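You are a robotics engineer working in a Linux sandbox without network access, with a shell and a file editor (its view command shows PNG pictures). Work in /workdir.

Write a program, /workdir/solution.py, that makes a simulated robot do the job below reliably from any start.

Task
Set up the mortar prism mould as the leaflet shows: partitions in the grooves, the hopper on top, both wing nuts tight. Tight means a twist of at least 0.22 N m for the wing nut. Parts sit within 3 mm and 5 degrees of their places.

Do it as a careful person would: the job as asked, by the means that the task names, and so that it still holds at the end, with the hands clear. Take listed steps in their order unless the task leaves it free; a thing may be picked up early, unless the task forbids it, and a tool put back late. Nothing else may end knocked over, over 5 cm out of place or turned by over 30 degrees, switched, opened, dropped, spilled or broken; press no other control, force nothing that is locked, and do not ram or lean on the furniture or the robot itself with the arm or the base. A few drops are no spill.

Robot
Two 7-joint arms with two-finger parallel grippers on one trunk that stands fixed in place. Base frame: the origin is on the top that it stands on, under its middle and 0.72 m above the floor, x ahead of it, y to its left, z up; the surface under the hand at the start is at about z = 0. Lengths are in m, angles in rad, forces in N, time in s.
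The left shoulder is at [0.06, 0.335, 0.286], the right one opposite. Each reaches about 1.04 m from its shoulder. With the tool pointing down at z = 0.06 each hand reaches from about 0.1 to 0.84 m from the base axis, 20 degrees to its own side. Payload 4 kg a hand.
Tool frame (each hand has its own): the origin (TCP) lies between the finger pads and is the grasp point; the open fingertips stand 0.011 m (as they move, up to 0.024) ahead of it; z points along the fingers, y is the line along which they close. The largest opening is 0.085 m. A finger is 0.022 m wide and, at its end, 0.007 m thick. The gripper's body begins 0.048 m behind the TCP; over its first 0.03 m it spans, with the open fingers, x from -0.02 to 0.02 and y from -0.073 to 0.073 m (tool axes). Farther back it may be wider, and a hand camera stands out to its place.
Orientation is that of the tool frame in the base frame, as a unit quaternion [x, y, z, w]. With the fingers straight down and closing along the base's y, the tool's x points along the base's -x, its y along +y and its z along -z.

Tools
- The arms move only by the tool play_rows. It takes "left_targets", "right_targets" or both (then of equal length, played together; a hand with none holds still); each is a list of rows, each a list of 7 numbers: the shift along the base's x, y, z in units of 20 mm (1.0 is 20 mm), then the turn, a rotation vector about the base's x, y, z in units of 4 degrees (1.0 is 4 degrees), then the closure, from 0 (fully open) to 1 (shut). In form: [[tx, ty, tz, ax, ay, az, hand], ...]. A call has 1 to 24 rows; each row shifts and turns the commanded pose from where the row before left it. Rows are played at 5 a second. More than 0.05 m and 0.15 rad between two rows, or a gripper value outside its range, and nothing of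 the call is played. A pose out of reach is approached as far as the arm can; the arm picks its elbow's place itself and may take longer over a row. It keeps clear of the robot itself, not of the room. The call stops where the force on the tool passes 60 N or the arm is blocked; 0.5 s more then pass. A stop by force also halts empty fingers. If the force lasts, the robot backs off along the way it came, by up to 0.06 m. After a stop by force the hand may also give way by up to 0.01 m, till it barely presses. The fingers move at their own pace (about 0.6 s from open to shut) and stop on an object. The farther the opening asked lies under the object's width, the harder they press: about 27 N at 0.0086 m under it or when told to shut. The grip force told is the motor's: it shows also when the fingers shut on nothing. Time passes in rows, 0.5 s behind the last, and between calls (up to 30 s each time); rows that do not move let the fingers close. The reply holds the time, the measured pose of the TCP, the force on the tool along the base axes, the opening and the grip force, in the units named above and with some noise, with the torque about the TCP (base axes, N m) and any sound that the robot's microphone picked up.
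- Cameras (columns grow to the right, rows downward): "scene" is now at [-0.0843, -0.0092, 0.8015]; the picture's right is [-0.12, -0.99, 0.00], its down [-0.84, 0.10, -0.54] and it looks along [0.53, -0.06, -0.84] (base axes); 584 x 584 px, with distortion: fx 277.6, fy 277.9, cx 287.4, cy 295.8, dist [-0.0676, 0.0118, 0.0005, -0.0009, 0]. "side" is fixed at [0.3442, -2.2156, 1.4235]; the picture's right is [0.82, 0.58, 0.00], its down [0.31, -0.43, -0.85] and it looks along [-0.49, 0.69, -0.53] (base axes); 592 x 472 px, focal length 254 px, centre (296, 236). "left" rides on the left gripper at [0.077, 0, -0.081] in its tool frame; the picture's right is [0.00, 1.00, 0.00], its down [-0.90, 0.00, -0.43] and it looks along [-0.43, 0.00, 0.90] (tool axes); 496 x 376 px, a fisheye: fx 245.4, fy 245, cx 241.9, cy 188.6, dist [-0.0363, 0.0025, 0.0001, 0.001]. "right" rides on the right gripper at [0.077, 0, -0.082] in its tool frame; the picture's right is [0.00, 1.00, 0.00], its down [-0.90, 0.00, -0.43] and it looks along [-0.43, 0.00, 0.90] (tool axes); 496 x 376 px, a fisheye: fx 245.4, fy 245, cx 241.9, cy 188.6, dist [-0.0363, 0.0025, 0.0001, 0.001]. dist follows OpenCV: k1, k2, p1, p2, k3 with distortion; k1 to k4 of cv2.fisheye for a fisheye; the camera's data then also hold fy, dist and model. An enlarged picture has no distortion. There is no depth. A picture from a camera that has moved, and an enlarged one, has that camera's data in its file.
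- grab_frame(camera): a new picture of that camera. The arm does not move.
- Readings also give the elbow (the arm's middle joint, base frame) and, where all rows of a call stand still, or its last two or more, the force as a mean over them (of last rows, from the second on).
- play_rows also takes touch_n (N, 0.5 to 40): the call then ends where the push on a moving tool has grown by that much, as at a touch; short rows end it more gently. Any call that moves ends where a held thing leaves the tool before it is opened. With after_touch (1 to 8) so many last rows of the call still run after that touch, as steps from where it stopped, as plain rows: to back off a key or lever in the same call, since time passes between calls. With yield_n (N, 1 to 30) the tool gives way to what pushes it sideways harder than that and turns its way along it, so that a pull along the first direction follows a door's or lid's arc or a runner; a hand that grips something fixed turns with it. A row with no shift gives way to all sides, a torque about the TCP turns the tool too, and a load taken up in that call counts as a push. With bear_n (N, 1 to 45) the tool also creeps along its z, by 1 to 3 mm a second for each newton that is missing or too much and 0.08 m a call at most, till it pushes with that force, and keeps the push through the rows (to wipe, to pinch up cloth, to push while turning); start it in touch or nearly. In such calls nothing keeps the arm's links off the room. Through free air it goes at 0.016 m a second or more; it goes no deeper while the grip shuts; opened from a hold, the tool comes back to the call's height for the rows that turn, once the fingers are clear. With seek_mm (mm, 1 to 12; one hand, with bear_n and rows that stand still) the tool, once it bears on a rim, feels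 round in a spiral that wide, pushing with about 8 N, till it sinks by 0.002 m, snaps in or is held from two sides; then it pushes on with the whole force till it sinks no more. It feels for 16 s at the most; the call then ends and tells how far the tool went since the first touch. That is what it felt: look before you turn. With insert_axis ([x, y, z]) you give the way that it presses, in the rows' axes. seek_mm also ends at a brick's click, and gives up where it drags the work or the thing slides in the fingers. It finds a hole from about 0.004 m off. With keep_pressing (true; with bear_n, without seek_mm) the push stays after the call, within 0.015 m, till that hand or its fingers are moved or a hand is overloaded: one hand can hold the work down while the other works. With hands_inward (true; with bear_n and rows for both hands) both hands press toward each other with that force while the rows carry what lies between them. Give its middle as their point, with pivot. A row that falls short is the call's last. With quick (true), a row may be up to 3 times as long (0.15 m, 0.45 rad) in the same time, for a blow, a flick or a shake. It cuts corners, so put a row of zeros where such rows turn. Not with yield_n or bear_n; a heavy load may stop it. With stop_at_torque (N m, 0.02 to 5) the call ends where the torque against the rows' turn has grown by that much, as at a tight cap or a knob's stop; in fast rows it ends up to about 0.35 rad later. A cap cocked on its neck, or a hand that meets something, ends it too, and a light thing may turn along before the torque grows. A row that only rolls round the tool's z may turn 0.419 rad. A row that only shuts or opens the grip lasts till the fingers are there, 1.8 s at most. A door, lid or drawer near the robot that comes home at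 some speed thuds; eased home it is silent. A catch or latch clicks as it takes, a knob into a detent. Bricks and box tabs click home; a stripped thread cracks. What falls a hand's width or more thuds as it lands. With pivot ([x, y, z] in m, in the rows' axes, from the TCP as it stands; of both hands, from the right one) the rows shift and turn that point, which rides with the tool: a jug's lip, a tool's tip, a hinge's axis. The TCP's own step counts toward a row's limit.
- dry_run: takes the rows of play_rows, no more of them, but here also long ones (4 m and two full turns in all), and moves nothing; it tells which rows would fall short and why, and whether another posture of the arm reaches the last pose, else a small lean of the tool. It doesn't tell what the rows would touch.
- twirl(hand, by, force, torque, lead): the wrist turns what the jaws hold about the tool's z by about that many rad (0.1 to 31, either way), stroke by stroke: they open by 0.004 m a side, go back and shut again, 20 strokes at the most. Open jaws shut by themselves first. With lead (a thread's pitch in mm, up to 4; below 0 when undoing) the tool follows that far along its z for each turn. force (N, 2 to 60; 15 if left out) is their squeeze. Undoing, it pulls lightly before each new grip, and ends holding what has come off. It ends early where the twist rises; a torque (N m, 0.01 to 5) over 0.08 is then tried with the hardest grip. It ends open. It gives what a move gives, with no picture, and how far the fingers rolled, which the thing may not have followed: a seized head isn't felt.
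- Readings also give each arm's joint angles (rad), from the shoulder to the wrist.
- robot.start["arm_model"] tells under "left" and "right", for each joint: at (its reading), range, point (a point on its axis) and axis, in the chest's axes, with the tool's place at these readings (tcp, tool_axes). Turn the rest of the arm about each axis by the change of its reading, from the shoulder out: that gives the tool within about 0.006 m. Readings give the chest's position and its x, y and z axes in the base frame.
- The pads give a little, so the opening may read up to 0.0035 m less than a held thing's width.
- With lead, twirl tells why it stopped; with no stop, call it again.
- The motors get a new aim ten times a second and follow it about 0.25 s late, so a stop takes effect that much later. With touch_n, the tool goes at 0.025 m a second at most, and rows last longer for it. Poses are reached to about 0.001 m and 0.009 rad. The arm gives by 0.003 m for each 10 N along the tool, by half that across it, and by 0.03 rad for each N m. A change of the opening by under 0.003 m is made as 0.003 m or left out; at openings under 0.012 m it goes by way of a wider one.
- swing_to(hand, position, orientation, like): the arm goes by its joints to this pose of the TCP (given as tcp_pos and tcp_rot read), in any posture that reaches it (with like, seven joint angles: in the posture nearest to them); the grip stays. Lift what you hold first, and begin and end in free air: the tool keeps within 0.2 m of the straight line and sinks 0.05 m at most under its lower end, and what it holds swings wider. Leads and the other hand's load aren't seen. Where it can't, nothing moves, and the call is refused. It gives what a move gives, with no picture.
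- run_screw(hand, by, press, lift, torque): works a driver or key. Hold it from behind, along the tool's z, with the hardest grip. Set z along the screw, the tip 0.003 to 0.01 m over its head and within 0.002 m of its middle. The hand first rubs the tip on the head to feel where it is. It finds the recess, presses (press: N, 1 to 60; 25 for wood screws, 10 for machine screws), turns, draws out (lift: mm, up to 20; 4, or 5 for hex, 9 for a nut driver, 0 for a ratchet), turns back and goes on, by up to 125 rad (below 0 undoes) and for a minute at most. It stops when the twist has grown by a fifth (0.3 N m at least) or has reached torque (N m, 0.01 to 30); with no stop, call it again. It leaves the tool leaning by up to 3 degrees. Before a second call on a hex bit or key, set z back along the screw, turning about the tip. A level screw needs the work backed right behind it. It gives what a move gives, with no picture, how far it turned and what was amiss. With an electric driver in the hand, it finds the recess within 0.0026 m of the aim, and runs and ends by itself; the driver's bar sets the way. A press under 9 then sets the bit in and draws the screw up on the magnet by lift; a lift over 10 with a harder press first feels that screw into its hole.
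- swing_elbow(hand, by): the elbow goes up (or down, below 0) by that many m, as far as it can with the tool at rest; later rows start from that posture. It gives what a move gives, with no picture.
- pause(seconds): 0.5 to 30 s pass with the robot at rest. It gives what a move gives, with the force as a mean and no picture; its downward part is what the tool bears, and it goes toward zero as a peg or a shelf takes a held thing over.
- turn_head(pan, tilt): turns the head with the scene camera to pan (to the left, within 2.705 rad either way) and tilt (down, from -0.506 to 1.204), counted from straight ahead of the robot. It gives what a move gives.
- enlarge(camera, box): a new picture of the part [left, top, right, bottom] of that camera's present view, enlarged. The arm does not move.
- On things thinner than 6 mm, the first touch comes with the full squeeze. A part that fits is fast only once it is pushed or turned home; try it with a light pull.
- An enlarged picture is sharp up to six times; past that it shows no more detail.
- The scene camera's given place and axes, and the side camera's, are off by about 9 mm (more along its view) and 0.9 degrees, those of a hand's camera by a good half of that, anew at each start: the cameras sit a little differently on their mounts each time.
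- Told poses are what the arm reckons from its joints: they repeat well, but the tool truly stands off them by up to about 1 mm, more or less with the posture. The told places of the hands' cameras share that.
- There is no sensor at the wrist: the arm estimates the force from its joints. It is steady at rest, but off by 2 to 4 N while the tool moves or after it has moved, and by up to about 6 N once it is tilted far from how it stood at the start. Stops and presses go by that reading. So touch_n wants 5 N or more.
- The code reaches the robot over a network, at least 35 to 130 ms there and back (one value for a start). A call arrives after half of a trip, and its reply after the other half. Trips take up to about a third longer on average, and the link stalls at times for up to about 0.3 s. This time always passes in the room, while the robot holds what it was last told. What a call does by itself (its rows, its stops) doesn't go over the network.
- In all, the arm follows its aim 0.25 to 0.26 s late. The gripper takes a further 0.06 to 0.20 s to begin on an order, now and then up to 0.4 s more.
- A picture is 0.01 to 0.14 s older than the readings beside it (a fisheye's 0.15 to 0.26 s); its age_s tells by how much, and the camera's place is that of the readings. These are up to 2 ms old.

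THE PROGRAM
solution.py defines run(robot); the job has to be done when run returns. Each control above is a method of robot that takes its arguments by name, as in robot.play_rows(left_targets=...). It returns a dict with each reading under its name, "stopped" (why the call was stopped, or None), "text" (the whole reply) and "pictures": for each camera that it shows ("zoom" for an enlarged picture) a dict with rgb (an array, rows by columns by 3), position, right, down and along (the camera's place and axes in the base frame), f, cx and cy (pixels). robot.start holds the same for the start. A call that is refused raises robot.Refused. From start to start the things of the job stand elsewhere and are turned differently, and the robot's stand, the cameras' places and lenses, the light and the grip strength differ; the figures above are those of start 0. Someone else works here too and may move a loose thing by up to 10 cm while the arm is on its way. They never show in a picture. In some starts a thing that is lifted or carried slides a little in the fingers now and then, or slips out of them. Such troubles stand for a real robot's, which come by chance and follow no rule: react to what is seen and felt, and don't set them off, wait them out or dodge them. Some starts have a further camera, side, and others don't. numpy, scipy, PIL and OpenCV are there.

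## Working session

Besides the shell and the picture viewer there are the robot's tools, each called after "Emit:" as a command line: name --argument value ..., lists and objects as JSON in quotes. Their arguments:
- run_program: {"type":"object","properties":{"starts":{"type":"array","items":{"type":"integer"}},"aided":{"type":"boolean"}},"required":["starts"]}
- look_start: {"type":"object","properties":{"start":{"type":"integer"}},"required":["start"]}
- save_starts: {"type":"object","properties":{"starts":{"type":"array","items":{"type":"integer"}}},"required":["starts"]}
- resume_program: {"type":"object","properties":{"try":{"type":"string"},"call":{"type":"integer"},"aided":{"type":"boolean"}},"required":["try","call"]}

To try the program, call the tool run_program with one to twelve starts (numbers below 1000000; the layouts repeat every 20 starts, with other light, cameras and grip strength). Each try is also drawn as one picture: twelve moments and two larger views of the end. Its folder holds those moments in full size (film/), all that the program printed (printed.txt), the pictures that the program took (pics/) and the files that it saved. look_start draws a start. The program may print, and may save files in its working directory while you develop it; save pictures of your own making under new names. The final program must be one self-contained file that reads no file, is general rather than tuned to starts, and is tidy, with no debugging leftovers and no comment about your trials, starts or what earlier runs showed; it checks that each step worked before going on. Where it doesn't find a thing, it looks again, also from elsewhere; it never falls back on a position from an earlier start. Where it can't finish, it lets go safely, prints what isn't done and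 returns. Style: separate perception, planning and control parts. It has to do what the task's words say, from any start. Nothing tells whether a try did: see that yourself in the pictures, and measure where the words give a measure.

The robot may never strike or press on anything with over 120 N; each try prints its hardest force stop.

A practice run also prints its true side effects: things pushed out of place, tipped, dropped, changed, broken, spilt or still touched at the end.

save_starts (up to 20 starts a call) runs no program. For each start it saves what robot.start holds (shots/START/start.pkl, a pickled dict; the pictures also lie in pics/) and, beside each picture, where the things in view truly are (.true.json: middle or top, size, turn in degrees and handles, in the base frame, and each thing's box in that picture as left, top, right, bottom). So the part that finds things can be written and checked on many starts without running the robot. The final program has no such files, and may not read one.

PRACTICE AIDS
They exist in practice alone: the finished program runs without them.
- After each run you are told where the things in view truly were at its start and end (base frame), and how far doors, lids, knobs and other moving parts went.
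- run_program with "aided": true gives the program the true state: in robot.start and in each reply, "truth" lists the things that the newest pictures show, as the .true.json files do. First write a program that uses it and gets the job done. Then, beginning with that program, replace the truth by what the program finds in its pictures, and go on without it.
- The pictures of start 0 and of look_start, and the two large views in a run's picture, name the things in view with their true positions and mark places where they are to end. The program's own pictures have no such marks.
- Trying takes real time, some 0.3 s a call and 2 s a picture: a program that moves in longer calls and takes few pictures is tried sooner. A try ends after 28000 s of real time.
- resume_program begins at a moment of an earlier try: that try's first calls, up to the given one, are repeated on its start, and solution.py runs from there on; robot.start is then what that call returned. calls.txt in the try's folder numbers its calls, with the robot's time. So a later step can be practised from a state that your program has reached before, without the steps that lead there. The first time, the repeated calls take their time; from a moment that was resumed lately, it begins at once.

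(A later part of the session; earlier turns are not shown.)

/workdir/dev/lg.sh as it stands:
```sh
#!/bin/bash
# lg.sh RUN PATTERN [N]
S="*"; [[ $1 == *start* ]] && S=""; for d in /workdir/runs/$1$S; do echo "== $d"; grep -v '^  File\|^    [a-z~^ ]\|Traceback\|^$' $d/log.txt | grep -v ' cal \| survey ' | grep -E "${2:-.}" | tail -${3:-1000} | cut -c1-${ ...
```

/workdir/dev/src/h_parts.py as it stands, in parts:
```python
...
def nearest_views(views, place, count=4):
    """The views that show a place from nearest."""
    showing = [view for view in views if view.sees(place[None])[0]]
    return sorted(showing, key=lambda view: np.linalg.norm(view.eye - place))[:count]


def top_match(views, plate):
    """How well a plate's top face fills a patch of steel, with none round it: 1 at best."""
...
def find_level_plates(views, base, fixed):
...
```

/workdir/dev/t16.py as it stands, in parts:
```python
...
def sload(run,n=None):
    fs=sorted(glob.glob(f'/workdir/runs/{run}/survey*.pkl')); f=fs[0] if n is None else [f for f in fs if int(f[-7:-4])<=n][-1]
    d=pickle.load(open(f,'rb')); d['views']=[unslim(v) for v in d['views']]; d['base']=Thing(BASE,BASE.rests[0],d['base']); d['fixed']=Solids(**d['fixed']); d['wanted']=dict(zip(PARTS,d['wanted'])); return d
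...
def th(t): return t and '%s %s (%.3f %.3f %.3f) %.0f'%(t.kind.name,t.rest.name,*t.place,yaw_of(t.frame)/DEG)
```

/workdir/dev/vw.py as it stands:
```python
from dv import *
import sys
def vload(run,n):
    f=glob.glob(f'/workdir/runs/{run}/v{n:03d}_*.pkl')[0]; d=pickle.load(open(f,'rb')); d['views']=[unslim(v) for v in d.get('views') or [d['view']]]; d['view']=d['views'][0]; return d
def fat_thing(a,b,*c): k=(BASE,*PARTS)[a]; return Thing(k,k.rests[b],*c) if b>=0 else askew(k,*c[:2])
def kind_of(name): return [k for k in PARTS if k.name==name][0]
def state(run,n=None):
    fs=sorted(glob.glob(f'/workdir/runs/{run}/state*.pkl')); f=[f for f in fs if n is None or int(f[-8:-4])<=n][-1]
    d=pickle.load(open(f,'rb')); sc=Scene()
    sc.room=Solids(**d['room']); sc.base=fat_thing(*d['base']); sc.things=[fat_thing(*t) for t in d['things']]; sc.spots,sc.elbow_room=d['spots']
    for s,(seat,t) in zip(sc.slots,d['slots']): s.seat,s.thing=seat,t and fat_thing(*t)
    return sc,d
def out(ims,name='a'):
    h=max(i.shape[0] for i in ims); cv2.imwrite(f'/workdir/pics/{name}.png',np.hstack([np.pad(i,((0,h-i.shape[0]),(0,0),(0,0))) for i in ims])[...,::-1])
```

View /workdir/pics/a.png

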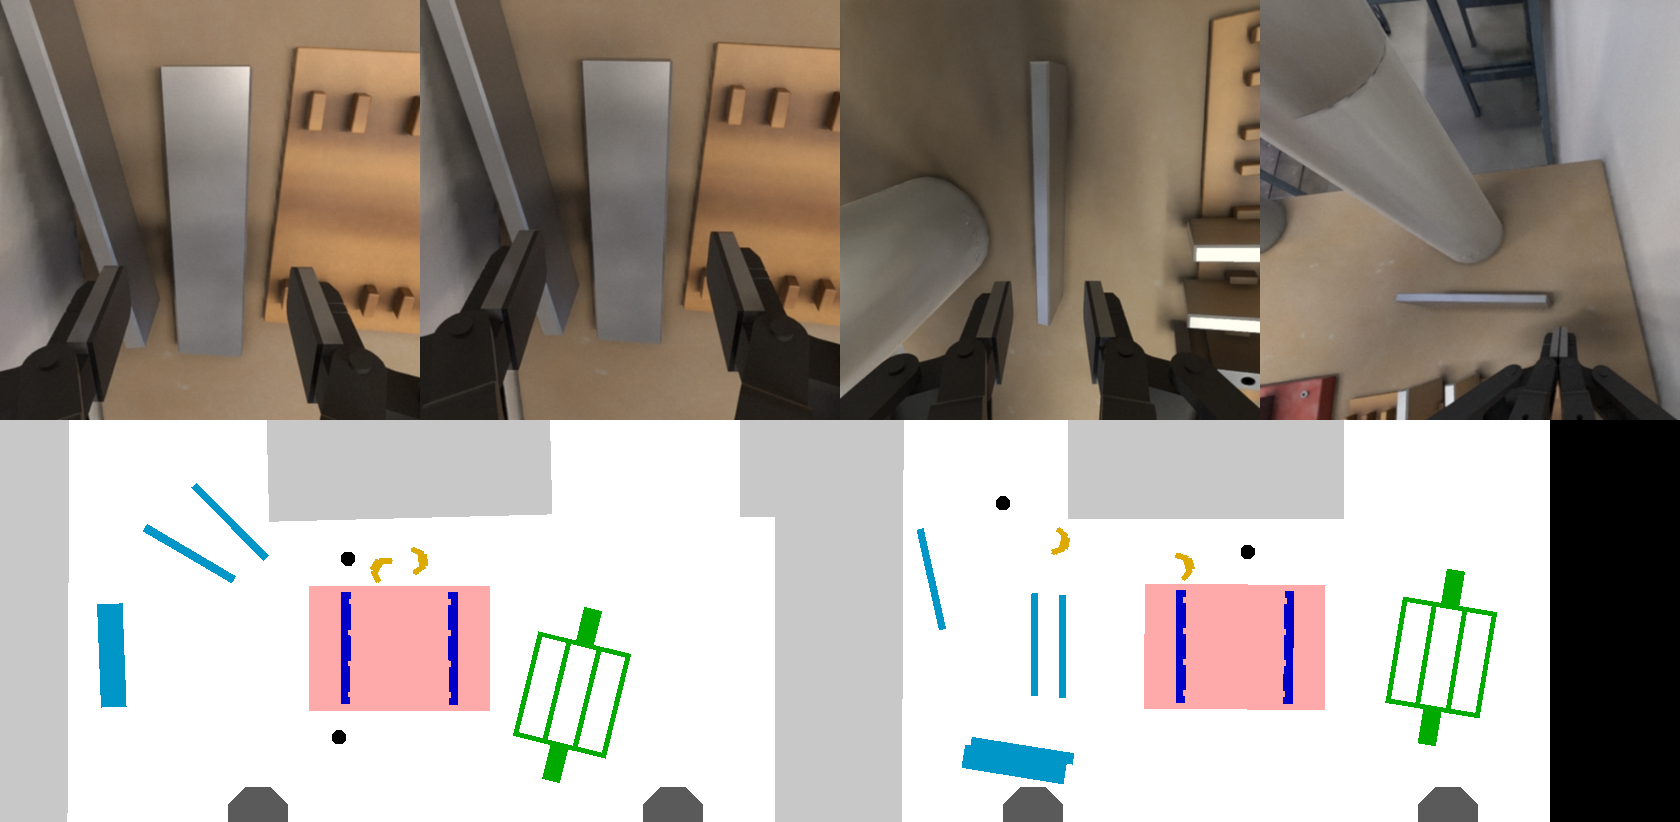

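```bash
cd /workdir/dev; export OMP_NUM_THREADS=1; grep -h ' survey ' ../runs/061_start131/log.txt | cut -c1-420 | head -4; grep -h ' survey ' ../runs/061_start134/log.txt | cut -c1-420; python3 - <<'E'
from t16 import *
for run,n in (('061_start131',20),('061_start131',63),('061_start131',118),('061_start134',20),('061_start134',41)):
    d=sload(run,n); print(run,n)
    lv=find_level_plates(d['views'],d['base'],d['fixed'])
    for t in lv: print('   ',th(t),'%.2f'%t.score, '%.2f'%top_match(nearest_views(d['views'],t.place),t))
E
```

```text
  68 p20 95s survey end plate upright (0.3372 0.2971 0.0231) -0 s0.84; end plate upright (0.2421 0.4292 0.0238) -0 s0.76; partition upright (0.3380 0.3853 0.0244) -0 s0.86; partition upright (0.4830 0.4453 0.0194) -120 s0.78; partition upright (0.3015 0.5637 0.0195) 0 s0.75; partition upright (0.3527 0.6209 0.0193) -168 s0.56; hopper upright (0.2577 -0.1719 -0.0028) 166 s0.72; sleeve upright (0.1860 0.2022 0.0129) 0 
 344 p63 883s survey partition upright (0.5367 0.3800 0.0203) -135 s0.86; partition flat (0.3209 0.5705 0.0049) -178 s0.85; partition upright (0.4849 0.4453 0.0195) -121 s0.79; hopper upright (0.2572 -0.1721 -0.0030) 166 s0.76; sleeve upright (0.4771 0.1890 0.0131) -0 s0.79; sleeve upright (0.1889 0.2042 0.0131) -0 s0.75; wing nut lying (0.4742 0.0731 0.0093) -175 s0.81; wing nut lying (0.4628 0.1395 0.0087) -31 s0.7
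 433 p82 1045s survey partition flat (0.3221 0.5701 0.0049) -178 s0.78; partition upright (0.4807 0.4477 0.0198) -121 s0.74; partition upright (0.5386 0.3816 0.0203) -135 s0.73; hopper upright (0.2577 -0.1725 -0.0011) 166 s0.72; sleeve upright (0.4770 0.1888 0.0132) 0 s0.79; sleeve upright (0.1863 0.2025 0.0133) 0 s0.70; wing nut lying (0.4630 0.1396 0.0090) -33 s0.83; wing nut lying (0.4739 0.0729 0.0089) -175 s0.80
 509 p101 1165s survey partition upright (0.4830 0.4455 0.0193) -120 s0.77; partition upright (0.5388 0.3816 0.0192) -135 s0.69; partition askew (0.3233 0.5695 0.0066) -177 s0.68; partition upright (0.3523 0.6206 0.0193) -168 s0.57; hopper upright (0.2575 -0.1725 -0.0021) 166 s0.74; sleeve upright (0.4771 0.1887 0.0133) 0 s0.77; sleeve upright (0.1858 0.2018 0.0130) 0 s0.69; wing nut lying (0.4635 0.1393 0.0091) -33 
  69 p20 96s survey end plate upright (0.3387 0.2432 0.0245) -0 s0.84; end plate upright (0.3398 0.2000 0.0242) -0 s0.83; partition upright (0.3383 0.3316 0.0240) -0 s0.86; partition upright (0.3373 0.2875 0.0242) 0 s0.84; partition upright (0.4439 0.4987 0.0192) -167 s0.79; partition upright (0.1728 0.3521 0.0194) -100 s0.67; hopper upright (0.3176 -0.3240 -0.0018) 171 s0.87; sleeve upright (0.4885 -0.0106 0.0130) -
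 168 p41 260s survey end plate upright (0.3378 0.2447 0.0259) -0 s0.82; end plate askew (0.1721 0.3340 0.0240) -98 s0.61; partition upright (0.3386 0.3320 0.0239) -0 s0.80; partition upright (0.3360 0.2870 0.0251) 0 s0.76; partition upright (0.4440 0.4986 0.0193) -167 s0.73; partition askew (0.1451 0.3647 0.0186) -99 s0.66; hopper upright (0.3176 -0.3241 -0.0025) 170 s0.78; sleeve upright (0.5663 0.3831 0.0131) -0 s0
061_start131 20
    end plate upright (0.337 0.297 0.023) -0 0.84 0.87
    partition upright (0.338 0.385 0.024) -0 0.86 0.90
    partition upright (0.301 0.564 0.020) 0 0.75 0.82
    partition upright (0.483 0.445 0.019) -120 0.78 0.85
    end plate upright (0.242 0.429 0.024) -0 0.76 0.79
    partition upright (0.219 -0.695 0.025) -90 0.38 0.20
    end plate upright (0.692 0.404 0.027) 91 0.32 0.29
    end plate upright (0.447 -0.718 0.022) -90 0.32 0.04
    partition upright (0.355 -0.552 0.025) 1 0.46 0.32
    partition upright (0.353 0.621 0.019) -168 0.56 0.35
    end plate upright (0.529 -0.636 0.020) -90 0.51 0.27
    partition upright (0.387 -0.736 0.032) -95 0.26 0.03
    partition flat (0.270 -0.478 0.018) -9 0.29 0.21
    partition flat (0.275 -0.426 0.012) -11 0.23 0.12
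    partition flat (0.275 -0.362 0.010) -10 0.23 0.14
    end plate flat (0.465 -0.436 0.014) -180 0.20 0.02
    end plate flat (0.466 -0.372 0.011) -1 0.20 0.03
    partition flat (0.456 -0.487 0.013) 2 0.27 -0.01
    end plate flat (0.396 -0.742 0.013) -92 0.31 0.05
    partition flat (0.624 -0.462 0.007) 180 0.48 0.34
061_start131 63
    partition upright (0.485 0.445 0.019) -121 0.79 0.89
    partition upright (0.537 0.380 0.020) -135 0.86 0.90
    end plate upright (0.233 -0.635 0.027) -90 0.26 0.09
    end plate upright (0.385 -0.736 0.020) 90 0.43 0.33
    end plate upright (0.435 -0.706 0.028) -85 0.32 0.37
    partition upright (0.329 -0.520 0.022) -1 0.42 0.41
    partition upright (0.527 -0.694 0.022) -90 0.48 0.26
    partition upright (0.307 -0.556 0.020) 1 0.35 0.19
    partition upright (0.269 -0.751 0.019) -90 0.26 -0.01
    partition upright (0.546 -0.503 0.034) -90 0.44 0.40
    end plate upright (0.633 -0.144 0.028) 151 0.28 0.24
    end plate upright (0.549 0.209 0.032) -89 0.40 0.35
    partition flat (0.321 0.570 0.005) -178 0.85 0.88
    partition flat (0.265 -0.486 0.010) -2 0.28 0.16
    partition flat (0.275 -0.364 0.008) -2 0.28 0.11
    partition flat (0.456 -0.485 0.007) 2 0.24 -0.02
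    partition flat (0.273 -0.427 0.009) -4 0.27 0.11
    partition flat (0.457 -0.429 0.009) 2 0.27 0.09
    end plate flat (0.470 -0.378 0.010) -4 0.22 0.05
061_start131 118
    partition upright (0.540 0.383 0.021) -135 0.85 0.87
    partition upright (0.484 0.443 0.019) -120 0.81 0.87
    end plate upright (0.235 -0.633 0.028) -90 0.32 0.05
    partition upright (0.385 -0.705 0.024) -90 0.37 0.14
    partition upright (0.297 -0.707 0.024) -90 0.13 0.09
    end plate upright (0.435 -0.706 0.027) -85 0.33 0.37
    partition upright (0.308 -0.556 0.020) 1 0.36 0.21
    partition upright (0.329 -0.520 0.022) -1 0.36 0.30
    end plate upright (0.530 -0.716 0.020) -90 0.49 0.21
    end plate upright (0.550 -0.504 0.033) -90 0.37 0.21
    partition flat (0.322 0.586 0.005) -176 0.78 0.77
    partition flat (0.263 -0.481 0.017) -7 0.28 0.17
    partition flat (0.275 -0.364 0.008) -1 0.24 0.11
    partition flat (0.274 -0.427 0.009) -3 0.27 0.13
    partition flat (0.425 -0.488 0.005) 1 0.27 0.06
    end plate flat (0.471 -0.378 0.010) -5 0.21 0.05
    partition flat (0.457 -0.428 0.010) 2 0.26 0.09
061_start134 20
    partition upright (0.337 0.287 0.024) 0 0.84 0.91
    partition upright (0.338 0.332 0.024) -0 0.86 0.94
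    end plate upright (0.340 0.200 0.024) -0 0.83 0.89
    end plate upright (0.339 0.243 0.025) -0 0.84 0.89
    partition upright (0.173 0.352 0.019) -100 0.67 0.64
    partition upright (0.444 0.499 0.019) -167 0.79 0.72
    partition upright (0.220 -0.745 0.020) -90 0.40 0.32
    partition upright (0.357 -0.652 0.024) 1 0.50 0.36
    end plate upright (0.694 -0.382 0.025) -90 0.24 0.05
    partition flat (0.266 -0.578 0.018) -8 0.30 0.20
    partition flat (0.276 -0.525 0.011) -4 0.29 0.16
    partition flat (0.276 -0.475 0.007) -0 0.26 0.12
    end plate flat (0.469 -0.471 0.011) -0 0.22 0.04
    partition flat (0.458 -0.545 0.008) -178 0.21 -0.06
    partition flat (0.457 -0.587 0.011) 1 0.24 -0.04
    partition flat (0.629 -0.560 0.006) -179 0.44 0.31
    partition flat (0.159 0.356 0.006) -98 0.26 0.10
061_start134 41
    partition upright (0.339 0.332 0.024) -0 0.80 0.88
    partition upright (0.336 0.287 0.025) 0 0.76 0.84
    end plate upright (0.338 0.245 0.026) -0 0.82 0.84
    partition upright (0.444 0.499 0.019) -167 0.73 0.63
    partition upright (0.173 0.355 0.019) -100 0.49 0.32
    end plate upright (0.237 -0.734 0.028) 90 0.39 0.21
    partition upright (0.388 -0.742 0.020) -93 0.36 0.26
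    partition upright (0.302 -0.722 0.019) -95 0.21 0.16
    partition upright (0.334 -0.617 0.029) 1 0.36 0.29
    end plate upright (0.428 -0.695 0.031) 89 0.26 0.09
    partition flat (0.267 -0.582 0.012) -179 0.32 0.16
    end plate flat (0.284 -0.531 0.014) -180 0.26 0.11
    partition flat (0.277 -0.464 0.009) -2 0.30 0.16
    partition flat (0.426 -0.587 0.010) 2 0.33 0.08
    partition flat (0.461 -0.464 0.007) 2 0.27 0.15
    partition flat (0.459 -0.533 0.010) 8 0.21 0.07
    partition flat (0.630 -0.770 0.005) -3 0.47 0.20
```

```bash
cd /workdir/dev; for s in 120 123 138; do ./lg.sh 061_start$s 'PLAN|SETB|TRUE| see |!' 300 170 | grep -B7 -A3 -E 'SETB' | cut -c1-165; done
```

```text
== /workdir/runs/061_start120
  76 p21 185s  see end plate upright (0.4034 0.2738 0.0256) -179 s0.97 was [ 0.5  1.4  1.6  1.2 -0.1 -0.1]
  76 p21 185s PLAN left slot pitch35 roll-0 bite20 open30 c2.8
 140 p22 668s  see end plate askew (0.3525 0.2711 0.0371) 0 s0.63 was [ 48.6   0.6   6.1  -2.5  27.2 176.9]
 143 p23 672s  see end plate askew (0.3536 0.2710 0.0316) 1 s0.56 was [ -1.1   0.7   0.6  -3.6  20.4 178.6]
 146 p24 677s  see end plate askew (0.3508 0.2707 0.0300) 1 s0.54 was [  2.8   1.   -1.   -0.2  23.4 178.4]
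 149 p25 682s  see partition askew (0.3602 0.2681 0.0285) -179 s0.63 was [ -9.3   3.8  -2.5 -15.   -0.4  -0.3]
 153 p25 689s SETBACK Lost('the jaws do not close on the end plate as planned')
 211 p41 778s   TRUE grooved end plate [0.395, 0.284, 0.021] -128.0 90 ('askew', array([-0.,  1., -1.]))
 216 p42 797s  see partition askew (0.3962 0.2863 0.0180) -177 s0.84 was [-1.7 -1.6 -2.5  0.  -2.6  1. ]
 216 p42 797s PLAN NONE
 223 p43 811s  see end plate upright (0.3379 0.0987 0.0248) 0 s1.00 was [ 0.7  0.6 -0.7 -0.8 -0.  -0. ]
 223 p43 811s PLAN right slot pitch-35 roll-0 bite20 open30 c2.8
 245 p46 835s SETBACK Lost('no part for this step can be found and taken')
 302 p62 910s   TRUE grooved end plate [0.395, 0.284, 0.021] -128.0 90 ('upright', array([ -62., -464.,   11.]))
 302 p62 910s SETBACK Lost('no part for this step can be found and taken')
 355 p78 1046s   TRUE grooved end plate [0.395, 0.284, 0.021] -128.0 90 ('askew', array([ 0.,  1., -1.]))
 360 p79 1065s  see end plate askew (0.3953 0.2835 0.0210) 1 s0.85 was [  -0.     1.2    1.2   -0.1   -5.4 -179.7]
 360 p79 1065s PLAN SHOVE left [48.  1.] lean20 c13.9
 368 p79 1079s SETBACK Lost('the end plate had to be pushed out of a tight place')
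 420 p95 1149s   TRUE grooved end plate [0.438, 0.286, 0.017] -178.0 90 ('askew', array([-0.,  1., -1.]))
 424 p96 1162s  see end plate askew (0.4372 0.2856 0.0160) 2 s0.97 was [  0.4   1.   -0.5  -0.1  -0.3 179.8]
 424 p96 1162s PLAN left edges pitch0 roll-0 bite12 open56 c6.9
--
 503 p105 1277s  see partition upright (0.3379 0.3178 0.0245) 0 s0.88 was [ 0.5 -0.5  1.4 -0.8  0.   0.3]
 503 p105 1277s PLAN left slot pitch0 roll-1 bite20 open26 c1.5
 536 p112 1321s  see partition upright (0.3377 0.2298 0.0247) 0 s0.90 was [-0.1 -0.6  1.4 -1.4 -0.   0. ]
 536 p112 1321s PLAN left slot pitch0 roll0 bite20 open26 c1.6
 568 p119 1365s  see partition upright (0.3377 0.1855 0.0245) 0 s0.81 was [-0.1 -0.3  1.4 -0.4  0.   0.1]
 568 p119 1365s PLAN left slot pitch0 roll0 bite20 open26 c1.7
 576 p119 1378s   ! play_rows heard: thud stopped in row 8 (left hand): the held thing left the tool; the commanded pose is now the measured one
 576 p119 1378s SETBACK Lost('the partition slipped out of the jaws')
 640 p135 1470s   TRUE partition plate [0.336, 0.11, 0.019] -16.0 90 ('askew', array([-1., -1., -1.]))
 640 p135 1470s   TRUE grooved end plate [0.333, -0.005, 0.032] 89.0 180 ('upright', array([-1., -1., -0.]))
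 645 p136 1486s  see partition askew (0.3357 0.1096 0.0184) -16 s0.90 was [0.6 1.  0.2 0.  0.  0.2]
--
 785 p159 1691s  see sleeve upright (0.4553 -0.2307 0.0130) -0 s0.98 was [-0.7 -0.   0.   0.1 -0.  -0. ]
 785 p159 1691s PLAN right slot pitch0 roll-0 bite16 open38 c1.1
 810 p163 1719s  see sleeve upright (0.4570 -0.1101 0.0130) -0 s0.96 was [ 0.4 -0.2 -0.1  0.1 -0.  -0. ]
 810 p163 1719s PLAN right slot pitch0 roll-0 bite16 open38 c1.6
 837 p167 1752s  see wing nut lying (0.5018 -0.1186 0.0090) 96 s0.94 was [-0.1  0.6 -0.2 -0.   2.6  0.1]
 837 p167 1752s PLAN right -> wing nut upright (0.3280 -0.3540 0.0100) 141 s1.00 pitch10 roll-0 bite4 open29 c4.9
 849 p168 1770s   ! play_rows stopped in row 3 (right hand): the held thing left the tool; the commanded pose is now the measured one
 849 p168 1770s SETBACK Lost('the wing nut slipped out of the jaws')
 906 p184 1854s   TRUE grooved end plate [0.333, -0.005, 0.032] 90.0 180 ('upright', array([-1., -1., -0.]))
 910 p185 1861s  see wing nut lying (0.3394 -0.3477 0.0089) 146 s0.96 was [ 0.  -0.2  0.7 -0.   0.4  0.3]
 910 p185 1861s PLAN right -> wing nut upright (0.3280 -0.3540 0.0100) 146 s1.00 pitch10 roll-0 bite4 open29 c3.8
 932 p188 1890s  see wing nut upright (0.3283 -0.3557 0.0100) 147 s0.95 was [-1.2  1.2  0.  -0.  -0.   1.1]
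 932 p188 1890s PLAN right slot pitch0 roll-0 bite10 open34 c1.6
 965 p192 1942s  see wing nut lying (0.4773 -0.0372 0.0090) 162 s0.93 was [  0.4   2.3   0.2  -0.  -20.6   0.9]
 971 p193 1951s  see wing nut lying (0.4763 -0.0366 0.0090) 161 s0.88 was [ 1.1 -0.3 -0.4 -0.1 23.4 -0.4]
 971 p193 1951s PLAN left -> wing nut upright (0.4960 0.2340 0.0100) 161 s1.00 pitch-10 roll-0 bite4 open29 c5.6
 981 p193 1965s SETBACK Lost('the jaws do not close on the wing nut as planned')
1036 p209 2042s   TRUE grooved end plate [0.333, -0.005, 0.032] 90.0 180 ('upright', array([-1., -1., -0.]))
1041 p210 2054s  see wing nut lying (0.4712 -0.0910 0.0089) -180 s0.94 was [  0.5   1.5   0.1   2.3 -13.2  -4.6]
1041 p210 2054s PLAN left -> wing nut upright (0.4960 0.2760 0.0100) 135 s1.00 pitch10 roll-0 bite4 open29 c5.8
1067 p213 2094s  see wing nut upright (0.4965 0.2753 0.0100) 137 s0.91 was [-0.9  0.1 -0.   0.  -0.   1.8]
1067 p213 2094s PLAN left slot pitch0 roll-0 bite10 open34 c2.1
1133 p217 2220s   ! play_rows stopped in row 10 (left hand): the torque grew by the amount asked; the commanded pose is now the measured one
1138 p218 2224s SETBACK Lost('the wing nut does not sit right')
1209 p234 2356s   TRUE grooved end plate [0.333, -0.005, 0.032] 90.0 180 ('upright', array([-1., -1., -0.]))
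1281 p239 2499s   ! play_rows stopped in row 8 (right hand): the torque grew by the amount asked; the commanded pose is now the measured one
1312 p243 2547s   ! play_rows stopped in row 4 (right hand): the torque grew by the amount asked; the commanded pose is now the measured one
 229 p46 385s PLAN left slot pitch0 roll0 bite20 open26 c2.0
 263 p53 438s  see partition askew (0.2649 0.3847 0.0220) -148 s1.00 was [ 0.6 -4.6  1.9  2.  -1.7  0.5]
 271 p54 458s  see partition askew (0.2630 0.3862 0.0212) -149 s0.81 was [ 0.9 -2.3 -0.8 -0.8  1.8 -0.4]
 281 p55 502s  see partition askew (0.2637 0.3845 0.0237) -148 s0.90 was [ 0.3  1.8  2.5  2.4 -0.8  0.7]
 281 p55 502s PLAN left -> partition upright (0.5800 0.2760 0.0195) -148 s1.00 pitch0 roll19 bite20 open26 c5.2
 306 p59 549s  see partition upright (0.5809 0.2771 0.0295) -148 s0.84 was [-1.4 -0.4 10.  -0.2  0.  -0.2]
 306 p59 549s PLAN left slot pitch0 roll0 bite20 open26 c2.6
 355 p67 674s SETBACK Lost('the partition does not sit right')
 413 p83 819s   TRUE partition plate [0.36, -0.094, 0.045] -91.0 1 ('upright', array([ 1.,  1., -3.]))
 413 p83 819s   TRUE grooved end plate [0.284, -0.005, 0.032] 91.0 1 ('upright', array([-2., -0., -0.]))
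 417 p84 837s  see partition upright (0.3574 -0.0897 0.0350) -92 s1.00 was [-3.7 -3.3 -6.7 -0.9  0.  -0.8]
 417 p84 837s SETBACK Lost('no part for this step can be found and taken')
 475 p100 929s   TRUE partition plate [0.36, -0.094, 0.045] -91.0 1 ('upright', array([ 0., 11., -2.]))
 475 p100 929s   TRUE grooved end plate [0.284, -0.005, 0.032] 91.0 1 ('upright', array([-2., -0., -0.]))
 481 p101 951s  see partition upright (0.3610 -0.0926 0.0479) -91 s1.00 was [ 9.7  0.9  4.9  0.4  0.  -0.6]
 481 p101 951s PLAN right slot pitch0 roll1 bite20 open26 c1.2
 507 p107 986s SETBACK Lost('the partition does not sit right')
 568 p124 1137s  see hopper upright (0.4282 -0.3697 0.0001) -1 s0.99 was [-0.7  1.1  1.2  0.4  0.5  0.3]
 568 p124 1137s PLAN right slot pitch0 roll-0 bite18 open72 c1.4
 600 p128 1182s  see sleeve upright (0.4619 -0.0885 0.0130) -0 s0.98 was [-1.5 -0.2  0.3  0.  -0.  -0. ]
  73 p21 126s  see end plate upright (0.3385 0.2965 0.0238) 0 s0.96 was [ 1.4  0.1 -2.6 -0.5 -0.   0.1]
  73 p21 126s PLAN left slot pitch-35 roll-0 bite20 open30 c2.6
 101 p25 168s  see end plate upright (0.3388 0.3409 0.0251) 0 s0.97 was [-1.   1.2  1.5  0.2 -0.  -0. ]
 101 p25 168s PLAN left -> end plate upright (0.3334 0.1057 0.0320) 0 s1.00 pitch0 roll0 bite20 open30 c5.9
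 127 p28 208s  see end plate upright (0.3322 0.1079 0.0314) 0 s1.00 was [-1.2  2.3 -0.6  0.2 -0.  -0.2]
 127 p28 208s PLAN right slot pitch-35 roll-0 bite20 open30 c3.7
 134 p28 219s   ! play_rows stopped in row 2 (right hand): the held thing left the tool; the commanded pose is now the measured one
 134 p28 219s SETBACK Lost('the end plate slipped out of the jaws')
 182 p44 278s   TRUE partition plate [0.337, 0.567, 0.005] 1.0 90 ('askew', array([ 1., -1.,  2.]))
 188 p45 318s  see partition askew (0.1596 0.4917 0.0392) -16 s0.85 was [-26.   10.1   4.6   2.7   3.8   7.3]
 188 p45 318s PLAN NONE
 193 p46 327s  see end plate upright (0.3335 0.1024 0.0317) 4 s1.00 was [ 0.   1.4 -0.2 -0.2 -0.1  0.2]
 193 p46 327s PLAN right slot pitch-35 roll-0 bite20 open30 c4.8
 207 p46 425s   ! swing_to heard: thud stopped (right hand): the held thing left the tool; the commanded pose is now the measured one
 207 p46 425s SETBACK Lost('the end plate slipped out of the jaws')
 256 p62 511s   TRUE partition plate [0.337, 0.567, 0.005] 1.0 90 ('askew', array([ 2., -1.,  1.]))
 256 p62 511s   TRUE grooved end plate [0.212, 0.071, 0.03] -90.0 6 ('askew', array([ 0., -0.,  0.]))
 262 p63 553s  see end plate askew (0.2114 0.0693 0.0288) -1 s0.95 was [ -1.   -1.2  -1.4 -12.4   0.3  -1.1]
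 262 p63 553s PLAN left -> end plate upright (0.3334 0.1057 0.0320) -1 s1.00 pitch0 roll-0 bite20 open30 c7.9
 287 p66 600s  see end plate upright (0.3338 0.1073 0.0324) -0 s1.00 was [ 0.4  1.6  0.4 -0.6  0.   0.2]
 287 p66 600s PLAN right slot pitch35 roll1 bite20 open30 c5.7
 323 p70 660s  see partition askew (0.3390 0.5654 0.0076) 1 s0.94 was [-0.4 -0.6  1.6 -0.1  0.2 -0.7]
 323 p70 660s PLAN left edges pitch0 roll-2 bite8 open56 c6.9
 328 p70 669s   ! play_rows stopped in row 1 (left hand): the held thing left the tool; the commanded pose is now the measured one
 331 p70 673s SETBACK Lost('the jaws do not close on the partition as planned')
 386 p86 747s   TRUE partition plate [0.338, 0.585, 0.005] 1.0 90 ('flat', array([-1., -2., -0.]))
 392 p87 779s  see partition flat (0.3387 0.5826 0.0064) 1 s0.82 was [ 1.5 -0.   1.7 -0.4 -0.   0.1]
 392 p87 779s PLAN SHOVE left [  1. -48.] lean20 c15.3
 400 p87 793s SETBACK Lost('the partition had to be pushed out of a tight place')
 451 p103 853s   TRUE partition plate [0.338, 0.558, 0.005] 0.0 90 ('askew', array([ 0., -2.,  1.]))
 454 p104 877s  see partition askew (0.3396 0.5573 0.0135) -0 s1.00 was [ 1.5  1.1  7.  -0.7  0.1 -0.2]
 454 p104 877s SETBACK Lost('no part for this step can be found and taken')
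 514 p120 958s   TRUE partition plate [0.338, 0.558, 0.005] 0.0 90 ('askew', array([ 2., -2.,  1.]))
 524 p121 1003s  see partition askew (0.3380 0.5574 0.0069) 0 s0.93 was [-2.1  1.   0.7  0.1 -0.6 -0.6]
 524 p121 1003s PLAN left edges pitch0 roll-1 bite6 open57 c9.0
 568 p126 1083s  see partition askew (0.1559 0.5035 0.0267) -15 s0.57 was [21.6 -2.8  0.5  5.7  1.8  9.4]
 568 p126 1083s SETBACK Lost('no part for this step can be found and taken')
 627 p143 1234s  see partition upright (0.3414 0.4060 0.0234) -0 s0.84 was [-0.7  0.7  0.4 -0.5  0.   0.6]
 627 p143 1234s PLAN left slot pitch0 roll0 bite20 open26 c1.2
 660 p150 1280s  see partition upright (0.3330 0.4958 0.0231) -1 s0.91 was [-0.9  0.7  0.1 -0.1  0.   0.6]
```

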